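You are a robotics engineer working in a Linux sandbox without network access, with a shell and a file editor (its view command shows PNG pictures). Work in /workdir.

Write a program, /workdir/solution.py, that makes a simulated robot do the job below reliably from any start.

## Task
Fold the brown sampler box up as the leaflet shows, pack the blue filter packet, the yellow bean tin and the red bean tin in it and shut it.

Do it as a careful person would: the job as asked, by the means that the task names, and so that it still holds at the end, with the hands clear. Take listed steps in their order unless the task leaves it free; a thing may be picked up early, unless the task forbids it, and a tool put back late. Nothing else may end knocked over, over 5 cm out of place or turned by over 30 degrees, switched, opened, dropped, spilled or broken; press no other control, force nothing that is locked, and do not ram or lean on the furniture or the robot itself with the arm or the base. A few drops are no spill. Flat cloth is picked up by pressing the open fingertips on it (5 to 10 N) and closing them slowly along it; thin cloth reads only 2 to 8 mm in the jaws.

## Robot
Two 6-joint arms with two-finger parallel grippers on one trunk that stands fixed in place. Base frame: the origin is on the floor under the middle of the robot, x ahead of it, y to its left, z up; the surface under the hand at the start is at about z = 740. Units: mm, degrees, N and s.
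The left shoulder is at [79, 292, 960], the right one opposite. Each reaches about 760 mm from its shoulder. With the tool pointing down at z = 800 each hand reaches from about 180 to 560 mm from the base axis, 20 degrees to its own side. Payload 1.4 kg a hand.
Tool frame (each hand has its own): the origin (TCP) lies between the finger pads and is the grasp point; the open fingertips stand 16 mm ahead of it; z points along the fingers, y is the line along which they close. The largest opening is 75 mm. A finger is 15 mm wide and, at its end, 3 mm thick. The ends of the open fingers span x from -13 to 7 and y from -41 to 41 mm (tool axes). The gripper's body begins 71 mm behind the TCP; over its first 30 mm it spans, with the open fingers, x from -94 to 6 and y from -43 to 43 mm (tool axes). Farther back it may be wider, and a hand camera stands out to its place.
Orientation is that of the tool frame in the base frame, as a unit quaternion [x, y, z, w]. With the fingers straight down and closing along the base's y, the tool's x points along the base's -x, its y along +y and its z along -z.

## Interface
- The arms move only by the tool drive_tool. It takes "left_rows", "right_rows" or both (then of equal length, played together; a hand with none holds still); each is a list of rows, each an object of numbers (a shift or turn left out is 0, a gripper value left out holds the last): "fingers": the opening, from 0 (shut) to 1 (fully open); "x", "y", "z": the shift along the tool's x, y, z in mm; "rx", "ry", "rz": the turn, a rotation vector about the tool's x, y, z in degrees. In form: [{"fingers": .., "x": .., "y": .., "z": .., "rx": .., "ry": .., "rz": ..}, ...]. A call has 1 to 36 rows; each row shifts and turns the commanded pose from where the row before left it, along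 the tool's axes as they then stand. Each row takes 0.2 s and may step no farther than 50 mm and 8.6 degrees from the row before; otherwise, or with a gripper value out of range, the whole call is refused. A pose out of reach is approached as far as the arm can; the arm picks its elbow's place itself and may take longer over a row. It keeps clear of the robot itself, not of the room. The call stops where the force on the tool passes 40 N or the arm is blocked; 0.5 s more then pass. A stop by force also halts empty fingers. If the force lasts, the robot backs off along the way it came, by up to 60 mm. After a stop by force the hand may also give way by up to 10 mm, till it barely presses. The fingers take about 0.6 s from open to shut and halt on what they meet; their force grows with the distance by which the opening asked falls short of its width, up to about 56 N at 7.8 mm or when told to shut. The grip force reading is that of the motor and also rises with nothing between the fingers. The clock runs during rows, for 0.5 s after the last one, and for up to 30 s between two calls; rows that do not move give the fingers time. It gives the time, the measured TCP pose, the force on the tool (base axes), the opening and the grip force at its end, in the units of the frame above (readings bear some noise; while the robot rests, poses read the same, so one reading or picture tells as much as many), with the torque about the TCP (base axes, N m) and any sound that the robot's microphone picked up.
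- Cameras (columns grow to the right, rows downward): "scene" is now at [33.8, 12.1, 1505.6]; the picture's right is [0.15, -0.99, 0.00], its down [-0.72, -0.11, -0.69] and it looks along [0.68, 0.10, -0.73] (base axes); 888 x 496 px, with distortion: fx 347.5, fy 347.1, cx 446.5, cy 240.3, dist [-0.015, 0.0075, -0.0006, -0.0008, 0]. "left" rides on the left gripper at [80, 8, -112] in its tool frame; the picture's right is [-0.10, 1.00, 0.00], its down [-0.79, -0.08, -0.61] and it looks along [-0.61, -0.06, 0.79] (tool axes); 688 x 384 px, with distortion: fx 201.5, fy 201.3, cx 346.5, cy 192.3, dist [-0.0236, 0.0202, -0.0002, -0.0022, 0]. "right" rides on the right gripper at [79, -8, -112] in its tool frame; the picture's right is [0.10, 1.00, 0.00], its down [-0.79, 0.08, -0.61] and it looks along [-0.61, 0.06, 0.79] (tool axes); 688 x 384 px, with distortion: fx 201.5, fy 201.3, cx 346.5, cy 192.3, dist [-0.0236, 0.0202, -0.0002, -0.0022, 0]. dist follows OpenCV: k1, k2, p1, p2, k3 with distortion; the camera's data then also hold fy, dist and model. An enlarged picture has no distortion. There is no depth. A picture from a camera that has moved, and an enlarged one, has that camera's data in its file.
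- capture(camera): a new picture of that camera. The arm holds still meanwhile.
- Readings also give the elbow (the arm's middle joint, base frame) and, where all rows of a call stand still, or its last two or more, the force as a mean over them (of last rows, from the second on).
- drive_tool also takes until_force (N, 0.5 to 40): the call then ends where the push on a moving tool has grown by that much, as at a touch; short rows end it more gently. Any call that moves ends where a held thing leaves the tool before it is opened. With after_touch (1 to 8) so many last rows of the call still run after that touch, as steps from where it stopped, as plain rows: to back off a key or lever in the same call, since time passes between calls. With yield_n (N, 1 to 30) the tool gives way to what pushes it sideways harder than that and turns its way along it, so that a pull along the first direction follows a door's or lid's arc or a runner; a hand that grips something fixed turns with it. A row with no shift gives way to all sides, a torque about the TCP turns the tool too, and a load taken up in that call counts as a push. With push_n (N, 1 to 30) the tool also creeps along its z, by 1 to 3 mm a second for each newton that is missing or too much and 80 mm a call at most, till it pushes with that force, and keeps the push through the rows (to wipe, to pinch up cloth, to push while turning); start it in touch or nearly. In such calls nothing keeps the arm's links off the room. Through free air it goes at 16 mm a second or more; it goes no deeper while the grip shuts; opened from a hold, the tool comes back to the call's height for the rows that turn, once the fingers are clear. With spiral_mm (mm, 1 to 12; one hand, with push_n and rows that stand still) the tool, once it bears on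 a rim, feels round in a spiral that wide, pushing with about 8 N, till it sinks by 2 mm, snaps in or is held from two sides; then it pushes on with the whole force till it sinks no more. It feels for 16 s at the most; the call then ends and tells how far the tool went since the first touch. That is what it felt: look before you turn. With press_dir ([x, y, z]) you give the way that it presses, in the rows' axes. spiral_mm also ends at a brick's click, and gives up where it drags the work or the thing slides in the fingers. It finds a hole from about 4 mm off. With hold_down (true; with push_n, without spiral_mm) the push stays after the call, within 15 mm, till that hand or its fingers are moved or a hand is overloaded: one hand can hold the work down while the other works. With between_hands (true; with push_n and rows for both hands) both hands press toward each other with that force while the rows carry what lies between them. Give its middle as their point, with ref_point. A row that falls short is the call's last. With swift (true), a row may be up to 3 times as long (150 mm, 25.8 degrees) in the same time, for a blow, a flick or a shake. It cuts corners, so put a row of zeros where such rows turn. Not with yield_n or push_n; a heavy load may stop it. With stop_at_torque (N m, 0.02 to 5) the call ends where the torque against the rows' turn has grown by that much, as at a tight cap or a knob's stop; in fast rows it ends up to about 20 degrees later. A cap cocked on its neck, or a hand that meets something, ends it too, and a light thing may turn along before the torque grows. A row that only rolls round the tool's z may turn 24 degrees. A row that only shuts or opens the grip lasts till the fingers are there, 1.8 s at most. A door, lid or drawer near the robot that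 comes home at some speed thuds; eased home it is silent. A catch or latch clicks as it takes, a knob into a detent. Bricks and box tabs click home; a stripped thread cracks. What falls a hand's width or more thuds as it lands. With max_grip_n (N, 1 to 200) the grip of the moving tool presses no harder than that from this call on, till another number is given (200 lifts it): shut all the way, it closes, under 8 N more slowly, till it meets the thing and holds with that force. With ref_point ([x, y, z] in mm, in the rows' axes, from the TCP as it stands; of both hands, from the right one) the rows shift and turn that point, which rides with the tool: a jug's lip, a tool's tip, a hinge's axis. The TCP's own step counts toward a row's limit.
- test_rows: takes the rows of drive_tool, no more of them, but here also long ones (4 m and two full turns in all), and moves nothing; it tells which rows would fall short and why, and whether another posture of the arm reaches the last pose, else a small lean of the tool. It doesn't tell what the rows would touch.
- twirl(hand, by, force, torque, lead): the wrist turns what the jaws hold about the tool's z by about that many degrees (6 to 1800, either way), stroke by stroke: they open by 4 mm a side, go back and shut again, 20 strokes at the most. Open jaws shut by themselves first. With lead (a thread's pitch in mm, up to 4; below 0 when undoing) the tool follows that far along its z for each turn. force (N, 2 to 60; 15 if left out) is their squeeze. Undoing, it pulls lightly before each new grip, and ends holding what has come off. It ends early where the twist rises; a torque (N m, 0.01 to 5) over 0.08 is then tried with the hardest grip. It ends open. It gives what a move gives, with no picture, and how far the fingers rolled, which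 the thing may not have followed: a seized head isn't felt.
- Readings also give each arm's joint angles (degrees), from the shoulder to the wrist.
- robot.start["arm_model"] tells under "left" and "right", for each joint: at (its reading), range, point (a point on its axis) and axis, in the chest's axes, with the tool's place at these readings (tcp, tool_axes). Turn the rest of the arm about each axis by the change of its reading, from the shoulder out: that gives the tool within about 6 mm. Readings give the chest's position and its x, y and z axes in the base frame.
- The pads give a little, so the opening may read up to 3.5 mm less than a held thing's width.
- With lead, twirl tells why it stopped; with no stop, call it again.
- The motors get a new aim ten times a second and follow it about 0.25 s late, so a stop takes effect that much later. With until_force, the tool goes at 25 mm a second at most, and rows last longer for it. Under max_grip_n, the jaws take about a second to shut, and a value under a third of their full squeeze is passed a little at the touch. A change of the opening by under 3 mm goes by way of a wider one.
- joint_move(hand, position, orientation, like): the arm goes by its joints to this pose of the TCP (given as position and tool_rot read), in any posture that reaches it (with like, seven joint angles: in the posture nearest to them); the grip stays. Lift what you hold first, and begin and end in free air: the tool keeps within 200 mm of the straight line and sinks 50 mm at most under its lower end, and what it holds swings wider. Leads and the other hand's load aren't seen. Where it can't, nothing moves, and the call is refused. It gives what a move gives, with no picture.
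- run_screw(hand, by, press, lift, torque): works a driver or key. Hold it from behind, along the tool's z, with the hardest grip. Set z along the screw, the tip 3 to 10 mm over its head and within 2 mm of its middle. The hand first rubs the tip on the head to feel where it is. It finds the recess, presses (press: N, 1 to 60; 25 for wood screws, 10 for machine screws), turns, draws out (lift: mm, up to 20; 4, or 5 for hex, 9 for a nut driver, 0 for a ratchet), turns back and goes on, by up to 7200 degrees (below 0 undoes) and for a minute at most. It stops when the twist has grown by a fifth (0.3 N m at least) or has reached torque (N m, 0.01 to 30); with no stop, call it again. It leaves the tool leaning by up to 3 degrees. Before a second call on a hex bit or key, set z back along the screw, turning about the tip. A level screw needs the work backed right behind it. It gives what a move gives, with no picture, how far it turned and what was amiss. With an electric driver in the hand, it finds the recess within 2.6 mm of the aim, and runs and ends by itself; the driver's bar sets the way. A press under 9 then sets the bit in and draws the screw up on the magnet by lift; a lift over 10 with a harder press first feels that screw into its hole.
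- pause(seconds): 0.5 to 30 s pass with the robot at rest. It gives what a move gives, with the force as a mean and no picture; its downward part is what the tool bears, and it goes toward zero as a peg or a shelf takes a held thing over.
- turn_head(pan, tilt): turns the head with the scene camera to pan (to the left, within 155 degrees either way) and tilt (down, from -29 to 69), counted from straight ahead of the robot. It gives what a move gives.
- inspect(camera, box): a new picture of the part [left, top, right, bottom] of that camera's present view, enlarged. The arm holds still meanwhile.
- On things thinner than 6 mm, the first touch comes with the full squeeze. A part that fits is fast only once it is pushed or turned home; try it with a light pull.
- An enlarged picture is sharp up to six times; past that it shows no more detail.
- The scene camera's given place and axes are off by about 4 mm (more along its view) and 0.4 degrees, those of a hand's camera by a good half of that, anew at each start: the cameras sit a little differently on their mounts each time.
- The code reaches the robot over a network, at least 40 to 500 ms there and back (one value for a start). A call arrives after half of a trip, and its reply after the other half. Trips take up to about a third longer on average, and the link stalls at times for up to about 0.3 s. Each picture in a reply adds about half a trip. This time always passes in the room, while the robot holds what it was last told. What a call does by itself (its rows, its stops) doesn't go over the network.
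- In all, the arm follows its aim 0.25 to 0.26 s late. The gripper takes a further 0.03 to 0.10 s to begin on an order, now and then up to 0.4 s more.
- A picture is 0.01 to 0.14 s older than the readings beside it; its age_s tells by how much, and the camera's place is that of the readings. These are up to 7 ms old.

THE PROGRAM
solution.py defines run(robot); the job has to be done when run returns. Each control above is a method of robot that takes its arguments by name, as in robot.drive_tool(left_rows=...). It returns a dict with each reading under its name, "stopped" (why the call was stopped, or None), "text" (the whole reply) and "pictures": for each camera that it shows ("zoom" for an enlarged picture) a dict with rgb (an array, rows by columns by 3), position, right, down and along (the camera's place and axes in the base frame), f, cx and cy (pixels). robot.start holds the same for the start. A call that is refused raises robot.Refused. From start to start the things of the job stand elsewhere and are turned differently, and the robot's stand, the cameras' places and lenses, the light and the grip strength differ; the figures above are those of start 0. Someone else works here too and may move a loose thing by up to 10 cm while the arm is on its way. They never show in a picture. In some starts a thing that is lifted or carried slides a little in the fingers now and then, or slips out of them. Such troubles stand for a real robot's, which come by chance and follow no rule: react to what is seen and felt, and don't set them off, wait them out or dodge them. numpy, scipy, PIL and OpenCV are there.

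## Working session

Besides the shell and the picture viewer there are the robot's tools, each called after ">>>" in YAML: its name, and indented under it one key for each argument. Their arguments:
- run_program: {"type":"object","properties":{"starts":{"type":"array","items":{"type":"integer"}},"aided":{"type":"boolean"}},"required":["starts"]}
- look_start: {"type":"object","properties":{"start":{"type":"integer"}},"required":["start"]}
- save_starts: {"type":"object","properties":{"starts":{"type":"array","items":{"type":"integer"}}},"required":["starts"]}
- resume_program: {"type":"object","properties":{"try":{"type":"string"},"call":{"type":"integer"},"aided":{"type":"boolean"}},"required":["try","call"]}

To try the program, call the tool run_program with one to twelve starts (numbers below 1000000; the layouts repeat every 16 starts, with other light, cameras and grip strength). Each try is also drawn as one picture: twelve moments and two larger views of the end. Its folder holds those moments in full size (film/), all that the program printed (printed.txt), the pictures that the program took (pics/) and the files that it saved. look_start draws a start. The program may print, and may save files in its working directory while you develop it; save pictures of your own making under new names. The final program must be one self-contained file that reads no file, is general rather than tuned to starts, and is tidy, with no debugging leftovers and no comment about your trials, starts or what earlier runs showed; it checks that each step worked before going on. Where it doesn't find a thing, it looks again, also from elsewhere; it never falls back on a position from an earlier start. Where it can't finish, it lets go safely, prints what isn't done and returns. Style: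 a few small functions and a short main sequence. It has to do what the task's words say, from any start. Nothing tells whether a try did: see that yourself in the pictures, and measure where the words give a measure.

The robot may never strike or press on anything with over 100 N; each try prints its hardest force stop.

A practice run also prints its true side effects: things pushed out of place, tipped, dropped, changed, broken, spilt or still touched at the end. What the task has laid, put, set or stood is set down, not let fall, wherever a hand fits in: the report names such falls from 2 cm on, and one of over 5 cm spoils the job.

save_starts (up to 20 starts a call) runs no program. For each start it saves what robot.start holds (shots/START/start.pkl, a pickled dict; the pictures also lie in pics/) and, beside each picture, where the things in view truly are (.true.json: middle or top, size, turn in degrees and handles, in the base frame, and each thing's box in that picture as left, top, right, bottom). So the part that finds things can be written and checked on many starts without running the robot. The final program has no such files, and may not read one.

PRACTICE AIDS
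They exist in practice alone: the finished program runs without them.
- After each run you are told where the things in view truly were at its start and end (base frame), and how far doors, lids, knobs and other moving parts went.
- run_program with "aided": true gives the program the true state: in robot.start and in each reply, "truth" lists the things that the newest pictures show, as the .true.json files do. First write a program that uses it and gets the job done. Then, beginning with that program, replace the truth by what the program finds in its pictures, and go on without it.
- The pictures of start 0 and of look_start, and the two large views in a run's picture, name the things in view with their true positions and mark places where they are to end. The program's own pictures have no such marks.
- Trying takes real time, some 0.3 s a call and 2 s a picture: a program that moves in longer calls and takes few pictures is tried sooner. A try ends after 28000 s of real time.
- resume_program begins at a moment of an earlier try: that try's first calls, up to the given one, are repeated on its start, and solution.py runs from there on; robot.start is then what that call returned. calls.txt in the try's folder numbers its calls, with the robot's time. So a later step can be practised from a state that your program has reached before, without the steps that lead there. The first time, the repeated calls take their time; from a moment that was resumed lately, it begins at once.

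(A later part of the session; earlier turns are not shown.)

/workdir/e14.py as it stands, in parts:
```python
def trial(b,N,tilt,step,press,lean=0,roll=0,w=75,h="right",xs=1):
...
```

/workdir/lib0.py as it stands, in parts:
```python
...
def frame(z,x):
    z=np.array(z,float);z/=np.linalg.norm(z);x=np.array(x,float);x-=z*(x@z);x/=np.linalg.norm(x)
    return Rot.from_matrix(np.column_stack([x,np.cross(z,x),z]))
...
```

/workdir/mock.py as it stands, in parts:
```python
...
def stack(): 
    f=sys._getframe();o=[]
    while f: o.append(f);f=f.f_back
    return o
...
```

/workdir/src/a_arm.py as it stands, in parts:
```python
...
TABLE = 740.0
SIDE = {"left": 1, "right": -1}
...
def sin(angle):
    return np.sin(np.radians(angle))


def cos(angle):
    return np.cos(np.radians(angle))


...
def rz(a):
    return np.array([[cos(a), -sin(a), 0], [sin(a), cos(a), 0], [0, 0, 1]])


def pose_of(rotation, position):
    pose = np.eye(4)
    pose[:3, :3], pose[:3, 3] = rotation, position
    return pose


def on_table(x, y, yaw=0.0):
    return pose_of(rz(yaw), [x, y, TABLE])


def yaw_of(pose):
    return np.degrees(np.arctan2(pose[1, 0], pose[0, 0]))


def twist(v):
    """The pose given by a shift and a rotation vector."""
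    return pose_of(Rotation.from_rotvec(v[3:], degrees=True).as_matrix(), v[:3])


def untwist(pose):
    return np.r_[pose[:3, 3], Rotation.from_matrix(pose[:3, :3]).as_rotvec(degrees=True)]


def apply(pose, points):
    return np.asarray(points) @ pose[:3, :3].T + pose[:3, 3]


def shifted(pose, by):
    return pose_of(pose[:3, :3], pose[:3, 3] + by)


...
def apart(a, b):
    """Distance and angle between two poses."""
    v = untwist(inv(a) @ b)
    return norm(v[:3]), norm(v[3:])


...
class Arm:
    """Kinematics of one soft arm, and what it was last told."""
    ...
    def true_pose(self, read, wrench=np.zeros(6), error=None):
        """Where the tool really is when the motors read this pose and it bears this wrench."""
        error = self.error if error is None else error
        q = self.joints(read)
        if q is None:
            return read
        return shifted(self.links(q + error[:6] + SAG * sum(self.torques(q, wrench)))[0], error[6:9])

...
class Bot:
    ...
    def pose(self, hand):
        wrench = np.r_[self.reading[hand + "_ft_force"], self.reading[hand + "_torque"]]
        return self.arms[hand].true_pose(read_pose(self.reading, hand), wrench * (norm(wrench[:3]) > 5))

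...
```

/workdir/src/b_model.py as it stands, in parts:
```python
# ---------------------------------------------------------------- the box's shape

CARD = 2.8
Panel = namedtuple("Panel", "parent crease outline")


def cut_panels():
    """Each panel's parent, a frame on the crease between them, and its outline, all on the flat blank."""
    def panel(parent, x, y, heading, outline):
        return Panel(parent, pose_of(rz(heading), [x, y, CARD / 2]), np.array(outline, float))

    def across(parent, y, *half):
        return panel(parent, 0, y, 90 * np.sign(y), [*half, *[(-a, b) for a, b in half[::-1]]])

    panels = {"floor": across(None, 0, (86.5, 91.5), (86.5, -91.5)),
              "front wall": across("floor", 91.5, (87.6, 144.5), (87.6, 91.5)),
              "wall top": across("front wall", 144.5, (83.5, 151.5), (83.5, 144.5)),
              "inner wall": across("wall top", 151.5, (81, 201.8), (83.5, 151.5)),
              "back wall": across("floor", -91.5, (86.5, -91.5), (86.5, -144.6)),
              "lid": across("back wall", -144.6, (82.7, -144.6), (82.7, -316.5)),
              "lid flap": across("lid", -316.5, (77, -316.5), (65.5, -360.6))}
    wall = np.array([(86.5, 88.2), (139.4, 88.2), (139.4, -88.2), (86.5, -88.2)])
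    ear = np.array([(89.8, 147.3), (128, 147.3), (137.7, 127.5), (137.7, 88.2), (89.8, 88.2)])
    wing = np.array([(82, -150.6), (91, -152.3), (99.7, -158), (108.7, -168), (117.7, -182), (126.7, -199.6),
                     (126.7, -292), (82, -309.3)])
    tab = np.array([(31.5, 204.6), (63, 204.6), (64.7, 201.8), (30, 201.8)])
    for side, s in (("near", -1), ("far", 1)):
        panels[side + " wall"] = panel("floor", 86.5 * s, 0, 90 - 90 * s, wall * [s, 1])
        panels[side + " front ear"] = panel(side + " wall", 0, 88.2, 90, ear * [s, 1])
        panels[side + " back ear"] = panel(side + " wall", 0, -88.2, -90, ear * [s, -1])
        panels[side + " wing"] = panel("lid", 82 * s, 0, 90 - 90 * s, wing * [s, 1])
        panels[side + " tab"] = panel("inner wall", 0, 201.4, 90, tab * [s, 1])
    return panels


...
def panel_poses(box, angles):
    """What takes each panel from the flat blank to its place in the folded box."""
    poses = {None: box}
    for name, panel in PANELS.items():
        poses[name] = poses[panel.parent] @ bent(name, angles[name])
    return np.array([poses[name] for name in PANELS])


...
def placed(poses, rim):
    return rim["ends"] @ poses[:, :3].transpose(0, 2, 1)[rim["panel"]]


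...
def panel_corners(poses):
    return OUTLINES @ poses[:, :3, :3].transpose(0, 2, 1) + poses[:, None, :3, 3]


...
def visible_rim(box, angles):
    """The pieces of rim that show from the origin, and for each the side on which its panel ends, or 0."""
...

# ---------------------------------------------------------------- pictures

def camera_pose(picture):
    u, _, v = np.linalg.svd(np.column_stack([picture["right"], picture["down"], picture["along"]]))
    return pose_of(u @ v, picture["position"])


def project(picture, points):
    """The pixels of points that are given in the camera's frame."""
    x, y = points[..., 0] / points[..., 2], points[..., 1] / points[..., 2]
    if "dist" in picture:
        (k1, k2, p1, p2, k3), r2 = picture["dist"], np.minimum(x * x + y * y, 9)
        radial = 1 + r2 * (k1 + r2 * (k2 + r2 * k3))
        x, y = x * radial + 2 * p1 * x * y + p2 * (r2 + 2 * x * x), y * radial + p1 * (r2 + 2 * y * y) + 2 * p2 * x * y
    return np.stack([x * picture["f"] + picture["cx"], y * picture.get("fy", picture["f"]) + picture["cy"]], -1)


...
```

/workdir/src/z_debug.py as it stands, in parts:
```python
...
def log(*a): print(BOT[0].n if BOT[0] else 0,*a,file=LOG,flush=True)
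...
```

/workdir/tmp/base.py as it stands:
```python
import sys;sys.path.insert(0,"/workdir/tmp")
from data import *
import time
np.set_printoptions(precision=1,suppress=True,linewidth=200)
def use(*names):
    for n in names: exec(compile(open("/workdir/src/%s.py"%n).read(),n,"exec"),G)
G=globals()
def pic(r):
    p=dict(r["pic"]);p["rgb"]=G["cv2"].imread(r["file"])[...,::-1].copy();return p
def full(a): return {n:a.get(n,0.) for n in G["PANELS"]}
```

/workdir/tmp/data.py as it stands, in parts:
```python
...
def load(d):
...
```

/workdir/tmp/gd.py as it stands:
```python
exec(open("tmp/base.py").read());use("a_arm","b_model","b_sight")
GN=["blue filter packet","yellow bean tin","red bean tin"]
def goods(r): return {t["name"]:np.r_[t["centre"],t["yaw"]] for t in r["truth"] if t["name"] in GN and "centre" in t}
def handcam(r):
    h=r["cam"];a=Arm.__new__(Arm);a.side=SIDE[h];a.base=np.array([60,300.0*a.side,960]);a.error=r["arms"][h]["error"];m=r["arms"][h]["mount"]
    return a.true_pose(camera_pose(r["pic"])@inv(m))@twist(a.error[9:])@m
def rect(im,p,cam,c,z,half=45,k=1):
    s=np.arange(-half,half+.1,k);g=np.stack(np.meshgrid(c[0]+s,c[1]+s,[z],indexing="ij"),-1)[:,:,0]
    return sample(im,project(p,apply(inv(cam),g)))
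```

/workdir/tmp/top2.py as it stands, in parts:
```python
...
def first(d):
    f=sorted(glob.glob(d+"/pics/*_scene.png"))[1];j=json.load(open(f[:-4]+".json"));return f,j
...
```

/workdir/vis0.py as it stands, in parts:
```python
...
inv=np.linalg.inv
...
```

View /workdir/tmp/a.png

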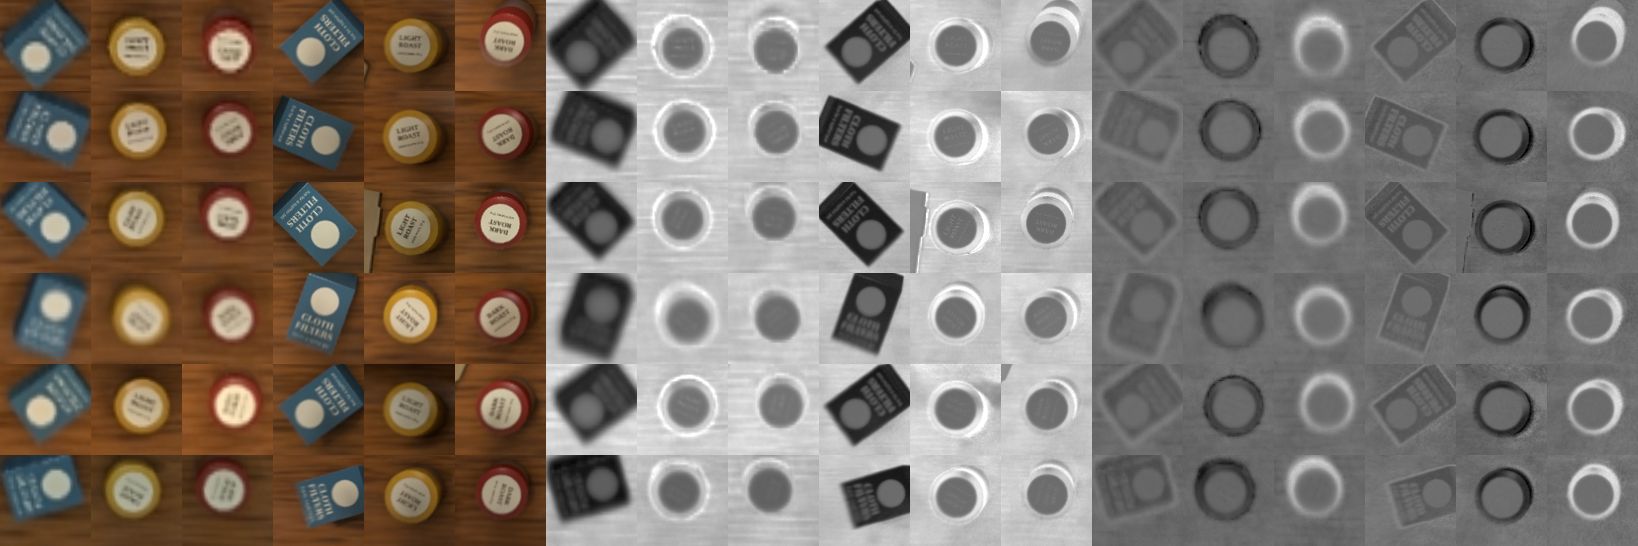

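```bash
cd /workdir; cp src/b_sight.py tmp/b_sight_old.py; cp src/b_model.py tmp/b_model_old.py; cp src/c_steps.py tmp/c_steps_053.py; cp src/a_arm.py tmp/a_arm_053.py
python3 - <<'E'
s=open("src/b_model.py").read()
i=s.index("# ---------------------------------------------------------------- pictures")
open("src/b_model.py","w").write(s[:i].rstrip()+"\n\n")
E
cat > src/b_sight.py <<'E'
# ---------------------------------------------------------------- pictures

def camera_pose(picture):
    u, _, v = np.linalg.svd(np.column_stack([picture["right"], picture["down"], picture["along"]]))
    return pose_of(u @ v, picture["position"])


def project(picture, points):
    """The pixels of points that are given in the camera's frame."""
    x, y = np.moveaxis(points[..., :2] / np.maximum(points[..., 2:], 1), -1, 0)
    if "dist" in picture:
        (k1, k2, p1, p2, k3), r2 = picture["dist"], np.minimum(x * x + y * y, 9)
        radial = 1 + r2 * (k1 + r2 * (k2 + r2 * k3))
        x, y = x * radial + 2 * p1 * x * y + p2 * (r2 + 2 * x * x), y * radial + p1 * (r2 + 2 * y * y) + 2 * p2 * x * y
    return np.stack([x * picture["f"] + picture["cx"], y * picture.get("fy", picture["f"]) + picture["cy"]], -1)


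def sample(image, pixels):
    columns, rows = (np.atleast_2d(pixels[..., axis]).astype("f4") for axis in (0, 1))
    return cv2.remap(image, columns, rows, cv2.INTER_LINEAR)


def filled(shape, polygons):
    image = np.zeros(shape, "f4")
    for polygon in np.round(polygons[np.isfinite(polygons[:, 0, 0])] * 8).astype("i4"):
        cv2.fillConvexPoly(image, polygon, 1, shift=3)
    return image


class Sight:
    """A picture, prepared for comparing it with the box and the goods. Panels whose angle is NaN are left out.

    Its tone tells how much more orange than the card a pixel is: wood has about 0.5, grey -0.5 and blue -1.
    Its hue is about 0 for the first two of these, above for red and below for yellow.
    """

    def __init__(self, picture, camera, card_tone):
        self.picture, self.eye, self.from_base = picture, camera[:3, 3], inv(camera)
        smooth = cv2.GaussianBlur(picture["rgb"].astype("f4"), (0, 0), 0.8)
        red, green, blue = np.moveaxis(np.log(smooth + 8), 2, 0)
        self.tone, self.hue = red - blue - float(card_tone), 0.55 * red + 0.45 * blue - green
        self.light = np.log(smooth.mean(2) + 20)
        self.known = 1 - cv2.dilate(cv2.erode((self.tone < -0.28).astype("f4"), np.ones((3, 3))), np.ones((9, 9)))
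        wood = np.clip((self.tone - 0.1) / 0.3, 0, 1)
        self.card = (1 - 2 * wood) * self.known
        inland = 1 - cv2.dilate(wood, np.ones((3, 3)))
        self.slopes = np.dstack([*(cv2.GaussianBlur(slope, (0, 0), 0.7) / 0.1 for slope in np.gradient(wood)),
                                 *(slope * inland / 0.03 for slope in np.gradient(self.light))])
        self.support = 0

    def from_above(self, image, xs, ys, z=TABLE):
        """An image of the picture's size, redrawn on a level grid."""
        grid = np.stack(np.meshgrid(xs, ys, [z], indexing="ij"), -1)[:, :, 0]
        return sample(image, project(self.picture, apply(self.from_base, grid)))

    def tone_of_blank(self, box):
        """The tone where the flat blank lies; its darker places may be hidden by the robot."""
        points = apply(self.from_base @ box, [(x, y, CARD) for x in range(-70, 71, 10) for y in range(-300, 180, 10)])
        tone, light = (sample(image, project(self.picture, points)) for image in (self.tone, self.light))
        return np.median(tone[light >= np.percentile(light, 97) - 0.3])

    def search(self, image, polygons, pose, reach, turns, pitch):
        """How well, and in which pose near this one, a shape's silhouette matches the image's bright parts best."""
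        def silhouette(turned):
            rays = apply(turned, polygons) - self.eye
            return (self.eye + rays * (z - self.eye[2]) / rays[..., 2:] - pose[:3, 3])[..., 1::-1] / pitch

        z, poses = pose[2, 3] + np.nanmin(polygons[..., 2]), [pose @ pose_of(rz(turn), 0) for turn in turns]
        half, steps = int(np.nanmax(np.abs([silhouette(turned) for turned in poses]))) + 6, reach // pitch
        span = pitch * np.arange(-half - steps, half + steps + 1)
        view, matches = self.from_above(image, pose[0, 3] + span, pose[1, 3] + span, z), []
        for turned in poses:
            shape = filled((2 * half + 1,) * 2, silhouette(turned) + half)
            rim = shape - cv2.blur(shape, (9, 9))
            _, best, _, at = cv2.minMaxLoc(cv2.matchTemplate(view, rim, cv2.TM_CCORR))
            matches.append((best / np.vdot(shape, rim), shifted(turned, pitch * np.r_[at[1] - steps, at[0] - steps, 0])))
        return max(matches, key=lambda match: match[0])

    def find_box(self, box, angles, reach, turns):
        return self.search(self.card, panel_corners(panel_poses(np.eye(4), angles)), box, reach, turns, 3)

    def find_good(self, name, place, reach):
        """Like `search`, for the packet's blue body or for the pale label in a tin's coloured lid."""
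        if "tin" in name:
            hue = (self.hue - np.median(self.hue)) * (3 if "red" in name else -4)
            image, turns = -np.clip(hue, 0, 1) * (self.tone > 0), [0], 
            shape = np.array([[(20.5 * cos(angle), 20.5 * sin(angle), 20) for angle in range(0, 360, 15)]])
        else:
            image, turns = np.clip((-0.55 - self.tone) / 0.3, 0, 1), np.arange(-90, 90, 6)
            shape = np.array([[(26, 36, z), (-26, 36, z), (-26, -36, z), (26, -36, z)] for z in range(0, 19, 3)])
        place = self.search(image, shape, place, reach, turns, 3)[1]
        place = self.search(image, shape, place, 15, np.divide(turns, 6), 1)[1]
        return self.search(image, shape, place, 4, np.divide(turns, 24), 1)

    def pixels(self, box, angles, rim):
        return project(self.picture, placed(panel_poses(self.from_base @ box, angles), rim))

    def edges(self, box, angles, offsets, mask):
        """The visible rim, its pixels and normals, and how much of an edge lies at each offset from it."""
        rim, sides = visible_rim(self.from_base @ box, angles)
        ends = self.pixels(box, angles, rim)
        normals = (ends[:, 1] - ends[:, 0])[:, ::-1] * [-1, 1]
        normals /= norm(normals, axis=1)[:, None] + 1e-9
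        points = ends.mean(1)[:, None] + offsets[:, None] * normals[:, None]
        wood, light = np.einsum("pokc,pc->kpo", sample(self.slopes, points).reshape(*points.shape, 2), normals[:, ::-1])
        steep = np.maximum(wood * sides[:, None], 0) + abs(light)
        weights = sample(mask, ends.mean(1)).T * np.where(sides, 1, 0.5)[:, None]
        return rim, points, normals, (steep / (steep + 1) - 0.25) * weights

    def unexplained(self, box, angles):
        """Where the picture shows neither the robot nor a rim of the box's known panels."""
        ends = self.pixels(box, angles, visible_rim(self.from_base @ box, angles)[0])
        return cv2.polylines(self.known.copy(), ends.round().astype("i4"), False, 0, 3)

    def score(self, box, angles, mask):
        """How well the box's rims lie on edges of the picture, and its silhouette on card."""
        corners = project(self.picture, panel_corners(panel_poses(self.from_base @ box, angles)))
        return (self.edges(box, angles, np.array([-0.7, 0, 0.7]), mask)[3].max(1).sum()
                + 0.005 * np.vdot(self.card, filled(self.card.shape, corners)))

    def snap(self, state, spreads, reaches):
        """The state, a function of some values with these spreads, whose rims lie best on the nearest edges."""
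        def misses(values):
            return ((self.pixels(*state(values), rim).mean(1) - targets) * normals).sum(1)

        values, stiffness = np.zeros(len(spreads)), np.diag(1.0 / np.square(spreads))
        for reach in reaches:
            offsets = np.arange(-reach, reach + 0.1, 0.25 if reach < 5 else 1)
            rim, points, normals, strength = self.edges(*state(values), offsets, self.known)
            targets, weights = points[np.arange(len(rim)), strength.argmax(1)], np.maximum(strength.max(1), 0)
            miss, change = misses(values), 0 * values
            slopes = np.column_stack([(misses(values + step) - miss) / 0.01 for step in 0.01 * np.eye(len(values))])
            for width in max(0.5, reach / 6) * np.array([6, 3, 2, 1, 1, 1]):
                weighted = slopes.T * weights / (1 + ((miss + slopes @ change) / width) ** 2)
                change = -np.linalg.solve(weighted @ slopes + stiffness, weighted @ miss + stiffness @ values)
            values = values + change
        self.support = ((abs(miss) < 1) & (weights > 0.1)).sum()
        return state(values)

    def true_camera(self, box, angles, spreads, reaches):
        """Where the camera really is, going by the box, which stands as given."""
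        seen, _ = self.snap(lambda values: (box @ twist(values), angles), spreads, reaches)
        return box @ inv(self.from_base @ seen)


# ---------------------------------------------------------------- reading the box's state

def varied(box, angles, names):
    """The box's state as a function of its shift and turn on the table and of changes of the named angles."""
    return lambda values: (box @ pose_of(rz(values[2]), [*values[:2], 0]),
                           angles | {name: angles[name] + change for name, change in zip(names, values[3:])})


def climb(score, angles, names, steps):
    """The nearby angles with the best score, sought along each named one with ever shorter steps."""
    best = score(angles)
    for step, name, sign in product(steps, names, (1, -1)):
        while (trial := score(moved := angles | {name: angles[name] + sign * step})) > best:
            angles, best = moved, trial
    return angles


def guesses(name):
    """Angles that a panel and those which move with it may have after it was worked on."""
    if name == "front wall":
        return [{name: a, "wall top": 0.45 * b, "inner wall": 0.55 * b} for a in range(0, 91, 6) for b in range(20, 181, 20)]
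    if name == "inner wall":
        return [{"wall top": 0.2 * a, name: 0.8 * a} for a in range(0, 45, 2)]
    if name == "lid":
        return [{"back wall": a, name: b} for a in range(0, 91, 10) for b in range(0, 91, 10)]
    return [{name: a} for a in np.arange(-60 if "ear" in name else 0, 110, 2)]


PRIOR=[.15,25]
def track(sight, box, last, names, reach=30, turn=6):
    """The box's state in the picture, given its last one and which panels may have moved since, parents first."""
    loose = [key for name in names for key in guesses(name)[0]]
    angles = last | dict.fromkeys(loose, np.nan)
    sight.match, box = sight.find_box(box, angles, reach, np.arange(-turn, turn + 1, 1.5))
    box, _ = sight.snap(varied(box, angles, []), [10, 10, 3], (6, 4, 2.5))
    for name in names:
        def score(trial):
            return sight.score(box, trial, mask) - PRIOR[0] * min(PRIOR[1], abs(trial[name] - last[name]))

        mask, choices = sight.unexplained(box, angles), guesses(name)
        angles = max((angles | guess for guess in choices), key=score)
        if len(choices[0]) > 1:
            angles = climb(score, angles, choices[0], (5, 5, 2.5, 2.5, 1))
    return sight.snap(varied(box, angles, loose), [3, 3, 1] + [3] * len(loose), (2.5, 1.5))

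E
cat > tmp/g2.py <<'E'
exec(open("tmp/gd.py").read())
from multiprocessing import Pool
LAY={0:(305,450,720),1:(305,340,740),2:(205,340,575),3:(200,393,572),4:(295,445,610),5:(245,390,630),6:(215,350,570),8:(305,445,700),9:(190,510,575),10:(190,295,515),11:(295,505,620),12:(295,345,645),13:(245,342,595),14:(245,350,640),15:(308,345,700)}
FLAT=full({})
def one(d):
    rec=load(d);r=rec[0];p=pic(r);cam=camera_pose(p);t0=time.time()
    s=Sight(p,cam,0);ct=np.percentile(s.from_above(s.tone,np.arange(330,520,5),np.arange(-600,280,5)),80)-.5
    s=Sight(p,cam,ct);m,box=s.find_box(on_table(430,-130),FLAT,330,range(0,360,4));ct2=ct+s.tone_of_blank(box);t1=time.time()
    r=rec[1];z=pic(r);sz=Sight(z,cam,ct2);m2,box=sz.find_box(box,FLAT,15,range(-4,5))
    seen,_=sz.snap(lambda v:(box@twist(v),FLAT),[20,20,8,.3,.3,3],(8,5,3,2));box=on_table(*seen[:2,3],yaw_of(seen));cam2=box@inv(seen)@cam
    e=untwist(inv(r["box"])@box)[[0,1,5]]
    s=Sight(p,cam2,ct2);xs,ys=np.arange(160,800,3),np.arange(-600,640,3);light,tone=(s.from_above(i,xs,ys) for i in(s.light,s.tone))
    rows=np.percentile(light[:,ys<280],30,axis=1);step=rows[3:]-rows[:-3];near=xs[np.argmax(step[xs[:-3]<360])]+4
    dark=xs[(rows<np.median(rows[(xs>370)&(xs<480)])-.2)&(xs<370)];near2=dark.max() if len(dark) else 0
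    cols=np.median(tone[(xs>near+20)&(xs<near+250)],axis=0);left=ys[(ys>250)&(cols<np.median(cols[(ys>150)&(ys<280)])-.2)].min()
    pale=cv2.erode(((tone<-.2)&(light>np.median(light))).astype("u1"),np.ones((3,3)))[:,(ys>-500)&(ys<50)].sum(1);far=xs[(xs>430)&(pale>20)].min()
    L=LAY[int(d.split("start")[1])%16];G=goods(rec[0]);o=[]
    fixb=r["box"]@inv(box)
    for n in GN:
        m3,pl=s.find_good(n,on_table(480,200),330);q=fixb@pl
        o.append("%.2f %+.0f %+.0f"%(m3,*(q[:2,3]-G[n][:2]))+(" %+.0f"%((yaw_of(q)-G[n][3]+90)%180-90) if "blue" in n else "") if n in G else "?")
    return "%s ct %.2f %+.2f m %.2f %.2f sup %d e %s dz %.0f| %+d %+d %+d %+d | %s | %.1f %.1f"%(d[7:8]+"/"+d[14:],ct2,ct-ct2,m,m2,sz.support,e.round(),seen[2,3]-740,near-L[0],near2-L[0],left-L[1],far-L[2]," , ".join(o),t1-t0,time.time()-t1)
with Pool(2) as P: print("\n".join(P.map(one,sorted(glob.glob("runs/05[23]_start*")),1)))
E
OMP_NUM_THREADS=1 python3 tmp/g2.py
```

```text
2/0 ct 0.59 +0.11 m 1.52 1.59 sup 518 e [-0. -1. -0.] dz -0| -3 -1 -3 -44 | 0.24 +6 +0 -1 , 0.39 -1 -1 , 0.33 -1 +1 | 1.2 0.5
2/1 ct 0.55 +0.08 m 1.52 1.61 sup 494 e [ 2. -4.  0.] dz 2| -3 -1 +5 -55 | 0.28 +3 -2 +1 , 0.47 -1 -0 , 0.40 -2 -1 | 1.0 0.5
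2/10 ct 0.62 +0.08 m 1.05 1.08 sup 352 e [ 1.  3. -0.] dz -2| +4 +12 +14 +17 | 0.27 +5 -0 +1 , 0.45 -1 -1 , 0.45 -1 -1 | 0.9 0.6
2/11 ct 0.58 +0.08 m 1.37 1.62 sup 523 e [-5.  4. -0.] dz 8| +4 +3 -1 +53 | 0.24 +8 -0 -1 , 0.40 +0 -1 , 0.35 -1 -0 | 0.9 0.4
2/12 ct 0.54 +0.02 m 1.48 1.62 sup 586 e [-3.  0. -0.] dz 1| +4 +6 +12 +22 | 0.24 +5 +3 +1 , 0.35 +0 -1 , 0.33 -1 +0 | 0.9 0.6
2/14 ct 0.61 +0.07 m 1.32 1.74 sup 559 e [ 1.  1. -0.] dz 3| +6 +8 +1 +6 | 0.26 +6 -0 -1 , 0.41 -1 -0 , 0.38 +0 +0 | 0.9 0.4
2/2 ct 0.57 -0.01 m 1.27 1.41 sup 591 e [ 4. -7. -1.] dz 7| +4 +18 +2 -10 | 0.24 +7 +3 -1 , 0.39 -1 -0 , 0.35 -0 +0 | 2.0 0.6
2/3 ct 0.54 +0.04 m 1.07 1.37 sup 455 e [ 2.  1. -0.] dz 1| +3 +2 +3 +8 | 0.27 +5 -1 +1 , 0.40 -2 -0 , 0.45 -2 -2 | 1.1 0.6
2/4 ct 0.57 +0.05 m 1.25 1.63 sup 532 e [-8. -1. -0.] dz 1| +1 +0 +2 +78 | 0.29 -2 +5 +0 , 0.49 +0 +0 , 0.45 +0 +0 | 1.7 0.7
2/6 ct 0.57 -0.02 m 1.41 1.59 sup 545 e [ 5. -1. -1.] dz 5| -6 +2 -2 -5 | 0.23 +6 +4 -0 , 0.41 -1 -1 , 0.30 +1 +1 | 1.3 0.5
2/8 ct 0.54 +0.07 m 1.07 1.38 sup 524 e [ 2. -1. -0.] dz 1| -3 -1 -1 -30 | 0.23 +6 +3 +1 , 0.28 -1 -1 , 0.38 -2 -1 | 1.3 0.4
2/9 ct 0.74 +0.11 m 1.07 1.28 sup 462 e [-5.  4. -0.] dz 10| +16 +18 -9 -34 | 0.32 +0 +2 +1 , 0.41 -1 -1 , 0.50 +0 -1 | 1.5 0.6
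3/16 ct 0.58 +0.00 m 1.38 1.62 sup 514 e [1. 0. 0.] dz 5| -3 -1 -6 -44 | 0.25 +4 -0 -0 , 0.38 -2 -1 , 0.31 -1 +1 | 1.5 0.6
3/17 ct 0.57 +0.07 m 1.31 1.60 sup 498 e [ 5. -2.  0.] dz 7| +0 +2 +8 -52 | 0.26 +2 +3 +1 , 0.41 -1 -1 , 0.36 -2 -0 | 2.0 0.7
3/18 ct 0.55 +0.03 m 1.31 1.65 sup 586 e [-7.  2. -0.] dz 6| -11 +6 +14 -22 | 0.24 +7 +4 -1 , 0.37 -0 -0 , 0.38 -0 +1 | 1.0 0.5
3/20 ct 0.64 +0.12 m 1.20 1.50 sup 558 e [9. 5. 0.] dz -3| +16 +15 +11 +96 | 0.25 +6 +6 -1 , 0.40 -0 +0 , 0.36 +1 +0 | 1.2 0.4
3/21 ct 0.53 +0.04 m 1.25 1.56 sup 518 e [-6. -1.  0.] dz 0| +0 -1 +9 +10 | 0.27 +7 +1 -1 , 0.38 -1 +0 , 0.34 +1 +0 | 1.2 0.5
3/22 ct 0.61 +0.07 m 1.34 1.59 sup 547 e [-3.  5. -0.] dz 5| -18 +20 +4 -11 | 0.26 +6 -1 -1 , 0.43 -1 -2 , 0.35 +1 +1 | 1.0 0.4
3/24 ct 0.52 +0.10 m 0.97 1.43 sup 519 e [-3.  1.  0.] dz 8| -6 -7 +5 -30 | 0.21 +7 +4 +0 , 0.26 -0 -0 , 0.31 -3 -1 | 1.3 0.6
3/25 ct 0.61 +0.11 m 1.04 1.35 sup 444 e [ 3. -1. -1.] dz 7| +22 +24 -12 -34 | 0.26 -0 -7 -1 , 0.33 -0 -1 , 0.44 +0 -1 | 1.0 0.6
3/26 ct 0.63 +0.06 m 0.98 1.02 sup 348 e [-4.  6.  0.] dz -4| +1 +9 +26 +14 | 0.25 +7 +1 +0 , 0.35 -0 -1 , 0.30 -1 +0 | 1.2 0.6
3/29 ct 0.59 +0.08 m 1.34 1.59 sup 528 e [ 3.  1. -0.] dz 7| +9 +17 +12 +21 | 0.26 -7 +2 +0 , 0.38 -1 -1 , 0.35 -1 +1 | 1.3 0.4
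3/30 ct 0.45 -0.01 m 1.34 1.61 sup 541 e [-8. -1. -0.] dz -0| +0 -1 +4 -3 | 0.26 +6 +1 -1 , 0.37 -0 -0 , 0.35 -1 +0 | 1.3 0.5
3/31 ct 0.57 -0.04 m 1.06 1.60 sup 466 e [ 5. 14. -0.] dz 5| +3 +2 +21 +12 | 0.29 +3 +3 +1 , 0.43 -3 -1 , 0.48 -2 -1 | 1.1 0.5
```

```bash
cd /workdir; python3 - <<'E'
s=open("src/b_sight.py").read()
s=s.replace("cv2.blur(shape, (9, 9))","cv2.blur(shape, (9 if pitch>1 else Q['w'],)*2)").replace("np.clip((-0.55 - self.tone) / 0.3, 0, 1)","np.clip((Q['a'] - self.tone) / Q['b'], 0, 1)").replace("PRIOR=[.15,25]","PRIOR=[.15,25];Q=dict(w=27,a=-.3,b=.6)")
open("src/b_sight.py","w").write(s)
E
cat > tmp/g3.py <<'E'
exec(open("tmp/gd.py").read())
from multiprocessing import Pool
FLAT=full({})
for a in sys.argv[1:]: Q[a[0]]=eval(a[2:])
def one(d):
    rec=load(d);out=[];r=[r for r in rec if r["zoom"]][0];p=pic(r);s=Sight(p,camera_pose(p),0);ct=s.tone_of_blank(r["box"]);s=Sight(p,camera_pose(p),ct)
    fix=s.true_camera(s.find_box(r["box"],FLAT,24,range(-2,3))[1],FLAT,[20,20,8,.3,.3,3],(8,5,3,2))
    seen,_=s.snap(lambda v:(s.find_box(r["box"],FLAT,24,[0])[1]@twist(v),FLAT) if 0 else (r["box"]@twist(v),FLAT),[20,20,8,.3,.3,3],(20,12,8,5,3,2));fix=r["box"]@inv(seen)
    cal=[r for r in rec if r["what"]=="cal" and r["cam"]=="left" and "file" in r];lt=[Sight(pic(r),handcam(r),0).tone_of_blank(r["box"]) for r in cal[3:]];rng=np.random.default_rng(0)
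    for i,r in enumerate(rec):
        if "file" not in r: continue
        G=goods(r)
        if r["what"] in GN and r["what"] in G and r["cam"]=="left": s=Sight(pic(r),handcam(r),np.median(lt));N=[r["what"]];kind="hand"
        elif r["what"]=="goods": s=Sight(pic(r),fix@camera_pose(r["pic"]),ct);N=G;kind="wide"
        else: continue
        for n in N:
            g=G[n];z=g[2]-(9 if "blue" in n else 10)
            m,q=s.find_good(n,pose_of(np.eye(3),[*(g[:2]+rng.normal(size=2)*15),z]) if kind=="hand" else on_table(480,200),90 if kind=="hand" else 330)
            out.append((kind+("box" if z>741.5 else ""),n[:3],m,*(q[:2,3]-g[:2]),((yaw_of(q)-g[3]+90)%180-90)*("blue" in n),d[7:8]+"/"+d[14:]+"/%d"%i))
    return out
with Pool(2) as P: R=sum(P.map(one,sorted(glob.glob("runs/05[23]_start*")),1),[])
for k in sorted({r[:2] for r in R}):
    S=[r for r in R if r[:2]==k];E=np.array([r[2:6] for r in S]);print(k,len(S),"m %.2f %.2f"%(E[:,0].min(),np.median(E[:,0])),np.median(E[:,1:],0),np.percentile(abs(E[:,1:]),80,axis=0),["%s %.2f %.0f %.0f %.0f"%(r[6],*r[2:6]) for r in S if max(map(abs,r[3:6]))>4.5][:5])
E
export OMP_NUM_THREADS=1; python3 tmp/g3.py; python3 tmp/g3.py w=15 a=-.2 b=.5
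```

```text
('hand', 'blu') 76 m 0.34 0.65 [-1.3  0.4  0. ] [2.8 3.  1.5] ['2/11/29 0.49 -5 0 1', '2/14/30 0.34 -14 11 90', '2/6/31 0.37 -15 14 89', '2/6/32 0.51 -2 10 2', '2/6/121 0.63 -4 6 2']
('hand', 'red') 76 m 0.35 0.65 [-2.4  1.   0. ] [6.4 3.4 0. ] ['2/1/30 0.59 -6 1 -0', '2/1/31 0.58 -6 4 -0', '2/11/26 0.59 -7 1 -0', '2/3/28 0.64 -3 5 -0', '2/3/120 0.63 -3 5 -0']
('hand', 'yel') 75 m 0.56 0.73 [-1.3  0.6  0. ] [3.1 2.8 0. ] ['2/11/140 0.68 -5 2 -0', '2/3/118 0.62 -5 1 0', '2/6/27 0.77 -2 6 0', '3/22/28 0.75 -2 5 0', '3/25/134 0.76 -0 -6 -0']
('handbox', 'blu') 11 m 0.47 0.54 [11.3 -1.  -0.5] [14.3  2.   1. ] ['2/0/127 0.56 13 0 0', '2/12/117 0.56 11 -1 0', '2/14/124 0.59 12 0 1', '2/3/117 0.55 9 0 -0', '2/9/127 0.54 14 0 -0']
('handbox', 'red') 11 m 0.63 0.66 [0.  0.3 0. ] [0.8 1.3 0. ] []
('handbox', 'yel') 11 m 0.70 0.74 [-1.8 -1.4  0. ] [1.9 1.5 0. ] []
('wide', 'blu') 83 m 0.09 0.59 [1.  1.  0.2] [2.  2.  2.8] ['2/8/0 0.50 1 1 5', '2/8/29 0.45 1 1 5', '3/18/72 0.54 3 5 -0', '3/21/78 0.09 -241 106 16', '3/24/0 0.47 2 1 5']
('wide', 'red') 85 m 0.05 0.55 [-1.  0.  0.] [2. 1. 0.] ['3/22/82 0.05 -248 203 -0']
('wide', 'yel') 83 m 0.05 0.61 [-1. -1.  0.] [2. 2. 0.] ['3/21/78 0.05 132 -325 0']
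('widebox', 'blu') 9 m 0.32 0.42 [  7.   11.  -89.8] [ 8.  11.  89.8] ['2/11/143 0.37 5 12 -90', '2/14/139 0.60 8 0 0', '2/3/128 0.32 0 11 89', '2/6/124 0.38 5 11 -90', '3/17/130 0.41 7 11 -90']
('widebox', 'red') 7 m 0.47 0.55 [0. 0. 0.] [0. 0. 0.] []
('widebox', 'yel') 8 m 0.52 0.58 [0.5 0.  0. ] [1. 1. 0.] []
('hand', 'blu') 76 m 0.34 0.61 [-1.3  0.5  0. ] [2.8 2.7 1.5] ['2/14/30 0.42 3 6 1', '2/6/31 0.35 11 21 -89', '2/6/32 0.44 -6 9 -1', '2/6/121 0.56 -4 6 0', '3/22/33 0.34 -14 16 -90']
('hand', 'red') 76 m 0.32 0.68 [-2.4  1.   0. ] [6.4 3.  0. ] ['2/1/30 0.60 -6 1 -0', '2/1/31 0.59 -6 4 -0', '2/11/26 0.61 -7 1 -0', '2/3/28 0.68 -3 5 -0', '2/3/120 0.67 -3 5 -0']
('hand', 'yel') 75 m 0.54 0.71 [-1.2  0.4  0. ] [2.7 2.6 0. ] ['2/11/140 0.68 -5 2 -0', '2/3/118 0.63 -5 1 0', '2/6/27 0.75 -2 6 0', '3/22/28 0.70 -2 5 0', '3/25/134 0.74 1 -6 -0']
('handbox', 'blu') 11 m 0.50 0.55 [10.3 -1.3  0. ] [14.3  2.   0.8] ['2/0/127 0.56 13 -1 -1', '2/12/117 0.58 10 -1 0', '2/14/124 0.60 12 0 0', '2/3/117 0.57 9 0 1', '2/9/127 0.55 14 0 -0']
('handbox', 'red') 11 m 0.66 0.71 [0.  0.3 0. ] [0.8 1.3 0. ] []
('handbox', 'yel') 11 m 0.72 0.76 [-1.8 -1.4  0. ] [1.9 1.5 0. ] []
('wide', 'blu') 83 m 0.14 0.56 [1. 1. 1.] [1.  2.  1.5] ['3/21/78 0.14 269 -385 -45']
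('wide', 'red') 85 m 0.04 0.49 [-1.  0.  0.] [2. 1. 0.] ['3/22/82 0.04 -248 204 -0']
('wide', 'yel') 83 m 0.03 0.52 [-1. -1.  0.] [1. 1. 0.] ['3/21/78 0.03 139 -328 0']
('widebox', 'blu') 9 m 0.31 0.47 [ 7.   1.  -0.5] [ 8.4 10.  89.8] ['2/14/139 0.56 8 0 0', '2/3/128 0.53 7 0 -0', '3/17/130 0.31 9 10 -90', '3/17/134 0.34 9 10 -90', '3/17/137 0.34 7 10 -90']
('widebox', 'red') 7 m 0.44 0.53 [0. 0. 0.] [0. 0. 0.] []
('widebox', 'yel') 8 m 0.45 0.52 [0.5 0.  0. ] [1. 1. 0.] []
```

```bash
cd /workdir; python3 - <<'E'
s=open("src/b_sight.py").read()
i=s.index("    def search(self");j=s.index("    def pixels(self")
s=s[:i]+'''    def search(self, image, polygons, pose, reach, turns, pitch=3, contrast=1):
        """How well, and in which pose near this one, a shape's silhouette best covers the image's bright parts.

        With contrast 1 only the step across the silhouette's rim counts, with 0 only its area.
        """
        def silhouette(turned):
            rays = apply(turned, polygons) - self.eye
            return (self.eye + rays * (z - self.eye[2]) / rays[..., 2:] - pose[:3, 3])[..., 1::-1] / pitch

        z, poses = pose[2, 3] + np.nanmin(polygons[..., 2]), [pose @ pose_of(rz(turn), 0) for turn in turns]
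        half, steps = int(np.nanmax(np.abs([silhouette(turned) for turned in poses]))) + 15 // pitch, reach // pitch
        span = pitch * np.arange(-half - steps, half + steps + 1)
        view, matches = self.from_above(image, pose[0, 3] + span, pose[1, 3] + span, z), []
        for turned in poses:
            shape = filled((2 * half + 1,) * 2, silhouette(turned) + half)
            pattern = shape - contrast * cv2.blur(shape, (27 // pitch,) * 2)
            _, best, _, at = cv2.minMaxLoc(cv2.matchTemplate(view, pattern, cv2.TM_CCORR))
            matches.append((best / np.vdot(shape, pattern), shifted(turned, pitch * np.r_[at[1] - steps, at[0] - steps, 0])))
        return max(matches, key=lambda match: match[0])

    def find_box(self, box, angles, reach, turns):
        return self.search(self.card, panel_corners(panel_poses(np.eye(4), angles)), box, reach, turns)

    def find_tin(self, name, place, reach):
        """Search for the pale label in a tin's coloured lid."""
        colour = np.clip((self.hue - np.median(self.hue)) * (3 if "red" in name else -4), 0, 1) * (self.tone > 0)
        return self.search(-colour, LABEL, self.search(-colour, LABEL, place, reach, [0])[1], 6, [0], 1)

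    def find_packet(self, walls, place, reach):
        """Search for the packet's blue body, which these walls may hide in part."""
        in_sight = 1 - filled(self.tone.shape, project(self.picture, apply(self.from_base, walls)))
        blue = np.clip((-0.55 - self.tone) / 0.3, 0, 1) - np.clip((self.tone + 0.2) / 0.3, 0, 1) * in_sight
        for reach, turns, pitch in ((reach, range(-90, 90, 6), 3), (15, range(-9, 10, 3), 1), (4, range(-2, 3), 1)):
            match, place = self.search(blue, PACKET, place, reach, turns, pitch, 0)
        return match, place

'''+s[j:]
s=s.replace(";Q=dict(w=27,a=-.3,b=.6)","")
open("src/b_sight.py","w").write(s)
s=open("src/b_model.py").read()
s=s.replace('''CARD = 2.8
''','''CARD = 2.8
LABEL = np.array([[(20.5 * cos(angle), 20.5 * sin(angle), 20) for angle in range(0, 360, 15)]])  # on a tin
PACKET = np.array([[(26, 36, z), (-26, 36, z), (-26, -36, z), (26, -36, z)] for z in range(0, 19, 3)])  # in slices
''').replace("the box's shape","the shapes of the things")
open("src/b_model.py","w").write(s)
s=open("tmp/g3.py").read()
s=s.replace('''m,q=s.find_good(n,pose_of(np.eye(3),[*(g[:2]+rng.normal(size=2)*15),z]) if kind=="hand" else on_table(480,200),90 if kind=="hand" else 330)''','''a=(pose_of(np.eye(3),[*(g[:2]+rng.normal(size=2)*15),z]),90) if kind=="hand" else (on_table(480,200),330)
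            W=panel_corners(panel_poses(r["box"],full(r["true"])));W=W[W[...,2].max(1)>760]
            m,q=s.find_tin(n,*a) if "tin" in n else s.find_packet(W,*a)''')
s=s.replace('for k in sorted({r[:2] for r in R}):','for k in sorted({r[:2] for r in R if r[1]=="blu"}):')
open("tmp/g3.py","w").write(s)
E
export OMP_NUM_THREADS=1; python3 tmp/g3.py
```

```text
('hand', 'blu') 76 m 0.18 0.57 [-1.9  1.2  0. ] [3.4 4.5 1. ] ['2/11/29 0.41 -7 -3 2', '2/11/34 0.40 -6 0 -2', '2/11/35 0.52 -5 -1 0', '2/14/30 0.45 0 9 5', '2/14/31 0.55 -4 9 3']
('handbox', 'blu') 11 m 0.44 0.46 [-0.7 -1.   0. ] [1.  1.7 1. ] []
('wide', 'blu') 83 m 0.00 0.61 [0. 1. 0.] [1. 2. 2.] ['2/8/0 0.55 0 1 5', '3/21/78 0.00 395 -399 -52', '3/24/0 0.52 0 1 5']
('widebox', 'blu') 9 m 0.50 0.52 [2. 0. 2.] [2. 1. 2.] []
```

```bash
cd /workdir; cat > tmp/g4.py <<'E'
exec(open("tmp/gd.py").read())
ims=[]
for a in sys.argv[1:]:
    k,st,i=a.split("/");rec=load("runs/05%s_start%s"%(k,st));r=rec[int(i)];n=r["what"];g=goods(r)[n]
    cal=[r for r in rec if r["what"]=="cal" and r["cam"]=="left" and "file" in r];lt=[Sight(pic(r),handcam(r),0).tone_of_blank(r["box"]) for r in cal[3:]]
    s=Sight(pic(r),handcam(r),np.median(lt));W=panel_corners(panel_poses(r["box"],full(r["true"])));W=W[W[...,2].max(1)>760]
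    m,q=s.find_packet(W,on_table(*g[:2]),90);im=s.picture["rgb"][...,::-1].copy()
    for T,c in((q,(0,255,0)),(on_table(*g[:2],g[3]),(0,0,255))): cv2.polylines(im,project(s.picture,apply(s.from_base@T,PACKET[[0,-1]])).round().astype("i4"),True,c,1)
    ims.append(im[:250,190:510]);print(a,m,np.round(lt,2),g)
cv2.imwrite("tmp/a.png",cv2.resize(np.hstack(ims),None,fx=1.2,fy=1.2))
E
python3 tmp/g4.py 2/14/30 2/14/31 2/11/29 2/6/31 3/22/33
```

```text
2/14/30 0.44203863 [0.5 0.5 0.5 0.5 0.6 0.6 0.6 0.5 0.5] [635.  81. 749.  16.]
2/14/31 0.55027515 [0.5 0.5 0.5 0.5 0.6 0.6 0.6 0.5 0.5] [503. 277. 749.  16.]
2/11/29 0.40151623 [0.6 0.6 0.6 0.6 0.6 0.6 0.6 0.6 0.6] [719. 216. 749. 125.]
2/6/31 0.39780444 [0.6 0.6 0.6 0.6 0.6 0.6 0.6 0.6 0.6] [609. -17. 749.   4.]
3/22/33 0.365617 [0.6 0.6 0.6 0.6 0.6 0.6 0.6 0.6 0.6] [608. -16. 749.   4.]
```

View /workdir/tmp/a.png

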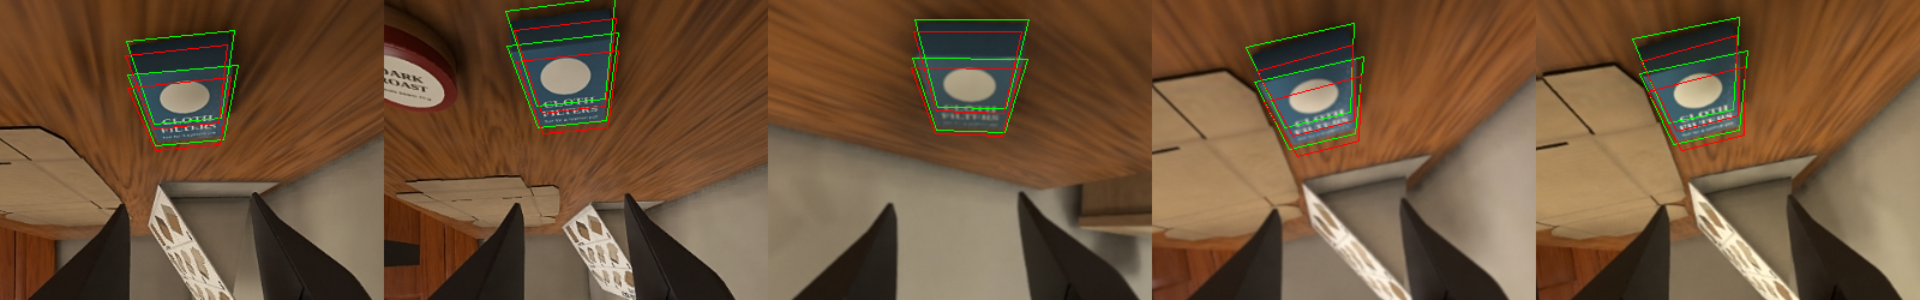

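```bash
cd /workdir; cat > tmp/c1.py <<'E'
exec(open("tmp/gd.py").read())
from multiprocessing import Pool
FLAT=full({})
SPREAD=np.r_[1,1.5,1.5,3,2,2,20,20,15,2.3,2.3,2.3,.25,.25,.25]
def one(d):
    rec=load(d);out=[]
    for h in SIDE:
        R=[r for r in rec if r["what"]=="cal" and r["cam"]==h and "file" in r];last=[r for r in rec if r["what"]!="cal"][-1]
        a=Arm.__new__(Arm);a.side=SIDE[h];a.base=np.array([60,300.0*a.side,960]);a.error=np.zeros(15);a.mount=R[0]["arms"][h]["mount"];views=[];sup=[];first=None;t=time.time()
        OFF=pose_of(rz(.4),[8,-8,0])
        for r in R:
            p=pic(r);read=camera_pose(p)@inv(a.mount);cam=a.true_pose(read)@twist(a.error[9:])@a.mount;box=OFF@r["box"]
            s=Sight(p,cam,0);ct=s.tone_of_blank(box);s=Sight(p,cam,ct)
            m,b=s.find_box(box,FLAT,45,range(-8,9,2)) if len(views)<3 else (0,box)
            seen,_=s.snap(lambda v:(b@twist(v),FLAT),[30,30,30,5,5,5],(16,12,8,5,3,2) )
            true=box@inv(s.from_base@seen);sup.append(s.support)
            if first is None: first=apart(cam,true)
            if s.support<60: continue
            views.append((read,true@inv(a.mount)))
            def res(x): return np.r_[np.ravel([untwist(inv(seen)@a.true_pose(r,error=x)@twist(x[9:]))*[1,1,1,5,5,5]/.8 for r,seen in views]),x/SPREAD]
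            if len(views) in(1,3,len(R)) or r is R[-1]: a.error=least_squares(res,a.error,loss="soft_l1",f_scale=2,max_nfev=8).x
        e=res(a.error)[:-15].reshape(-1,6)*.8/[1,1,1,5,5,5];old=last["arms"][h]["error"]
        D=np.array([untwist(inv(OFF@a.true_pose(r,error=old))@a.true_pose(r)) for r,_ in views])
        out.append("%s %s n%d/%d sup %d..%d first %.0f %.0f res %.1f %.2f max %.1f | vs old %.1f %.2f | %.0fs"%(d[7:8]+"/"+d[14:],h[0],len(views),len(R),min(sup),np.median(sup),*first,np.median(norm(e[:,:3],axis=1)),np.median(norm(e[:,3:],axis=1)),norm(e[:,:3],axis=1).max(),norm(D[:,:3],axis=1).mean(),norm(D[:,3:],axis=1).mean(),time.time()-t))
    return "   ".join(out)
with Pool(2) as P: print("\n".join(P.map(one,sorted(glob.glob("runs/053_start*")),1)))
E
export OMP_NUM_THREADS=1; python3 tmp/c1.py; grep -h CAL runs/053_start1[678]/log.txt
```

```text
3/16 l n12/12 sup 263..302 first 11 4 res 1.2 0.32 max 2.6 | vs old 1.4 0.15 | 5s   3/16 r n12/12 sup 120..318 first 49 10 res 1.7 0.51 max 35.5 | vs old 1.3 0.06 | 5s
3/17 l n12/12 sup 247..309 first 10 2 res 1.7 0.30 max 3.1 | vs old 1.6 0.14 | 5s   3/17 r n12/12 sup 175..315 first 13 4 res 1.5 0.51 max 3.3 | vs old 1.2 0.08 | 5s
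3/18 l n12/12 sup 242..376 first 15 1 res 1.3 0.39 max 2.5 | vs old 1.3 0.04 | 5s   3/18 r n12/12 sup 177..230 first 13 3 res 1.4 0.41 max 3.2 | vs old 0.9 0.07 | 5s
3/20 l n12/12 sup 232..310 first 9 3 res 2.3 0.36 max 12.6 | vs old 0.8 0.16 | 4s   3/20 r n12/12 sup 180..259 first 17 8 res 0.9 0.35 max 2.0 | vs old 0.9 0.13 | 4s
3/21 l n12/12 sup 229..316 first 13 1 res 1.6 0.39 max 3.4 | vs old 0.8 0.08 | 5s   3/21 r n12/12 sup 120..270 first 17 2 res 0.9 0.27 max 1.7 | vs old 0.7 0.06 | 6s
3/22 l n12/12 sup 215..322 first 7 4 res 1.6 0.41 max 17.7 | vs old 0.7 0.08 | 6s   3/22 r n12/12 sup 171..292 first 6 3 res 1.6 0.44 max 3.1 | vs old 0.8 0.11 | 5s
3/24 l n12/12 sup 101..295 first 19 2 res 1.7 0.32 max 46.4 | vs old 3.8 0.46 | 4s   3/24 r n12/12 sup 157..255 first 13 2 res 1.5 0.37 max 2.3 | vs old 1.4 0.10 | 5s
3/25 l n12/12 sup 202..255 first 7 6 res 3.3 0.64 max 7.2 | vs old 1.8 0.26 | 5s   3/25 r n13/13 sup 104..262 first 7 4 res 1.5 0.32 max 2.3 | vs old 1.4 0.11 | 5s
3/26 l n12/12 sup 174..288 first 6 3 res 2.1 0.43 max 12.3 | vs old 1.8 0.31 | 5s   3/26 r n12/12 sup 126..174 first 5 5 res 1.5 0.44 max 2.9 | vs old 1.1 0.22 | 4s
3/29 l n12/12 sup 243..352 first 11 1 res 1.9 0.46 max 15.9 | vs old 2.0 0.23 | 5s   3/29 r n12/12 sup 158..303 first 14 4 res 1.3 0.44 max 23.3 | vs old 1.5 0.16 | 5s
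3/30 l n12/12 sup 236..330 first 18 5 res 1.5 0.38 max 3.9 | vs old 1.1 0.04 | 4s   3/30 r n12/12 sup 161..268 first 22 6 res 1.6 0.42 max 98.0 | vs old 2.1 0.17 | 5s
3/31 l n12/12 sup 222..368 first 13 5 res 1.8 0.31 max 2.5 | vs old 1.3 0.16 | 4s   3/31 r n12/12 sup 148..279 first 17 3 res 1.6 0.43 max 7.3 | vs old 1.0 0.09 | 4s
28 CAL left [ 0.4 -1.2 -0.1  0.   1.8  2.2 -1.4 -1.8 -6.6 -1.7  1.4  0.8 -0.1 -0.4 -0. ] [0.8 1.3 0.5 1.6 0.9 0.7]
53 CAL right [ 0.3 -1.1  0.7  0.4  0.5  4.3  6.2 -2.3 -4.  -0.3  0.6 -0.6  0.1 -0.   0. ] [0.6 0.7 1.  1.  1.1 1. ]
28 CAL left [ 0.2 -1.   0.2  1.2  2.2 -0.6  5.  -5.2 -6.3  2.6  0.6 -2.7 -0.1 -0.1  0. ] [0.8 1.1 0.9 1.2 1.3 1. ]
53 CAL right [ 0.5 -0.9  0.4 -0.6  2.8 -0.8  2.   5.5 -2.5 -3.1  0.2 -1.1 -0.2 -0.2 -0. ] [0.7 0.5 0.9 1.2 1.3 1. ]
28 CAL left [ 0.1 -0.7  0.4  1.3  0.9 -0.8  7.6 -4.2 -3.5 -1.3 -0.5 -2.4  0.2 -0.5  0. ] [0.7 0.7 0.6 1.2 1.2 1. ]
53 CAL right [-0.2 -1.6  0.3 -0.4  0.8 -2.6 -0.6  5.  -4.9  0.8  1.1 -3.5 -0.1  0.1 -0. ] [0.7 0.8 0.9 1.3 1.  1. ]
```

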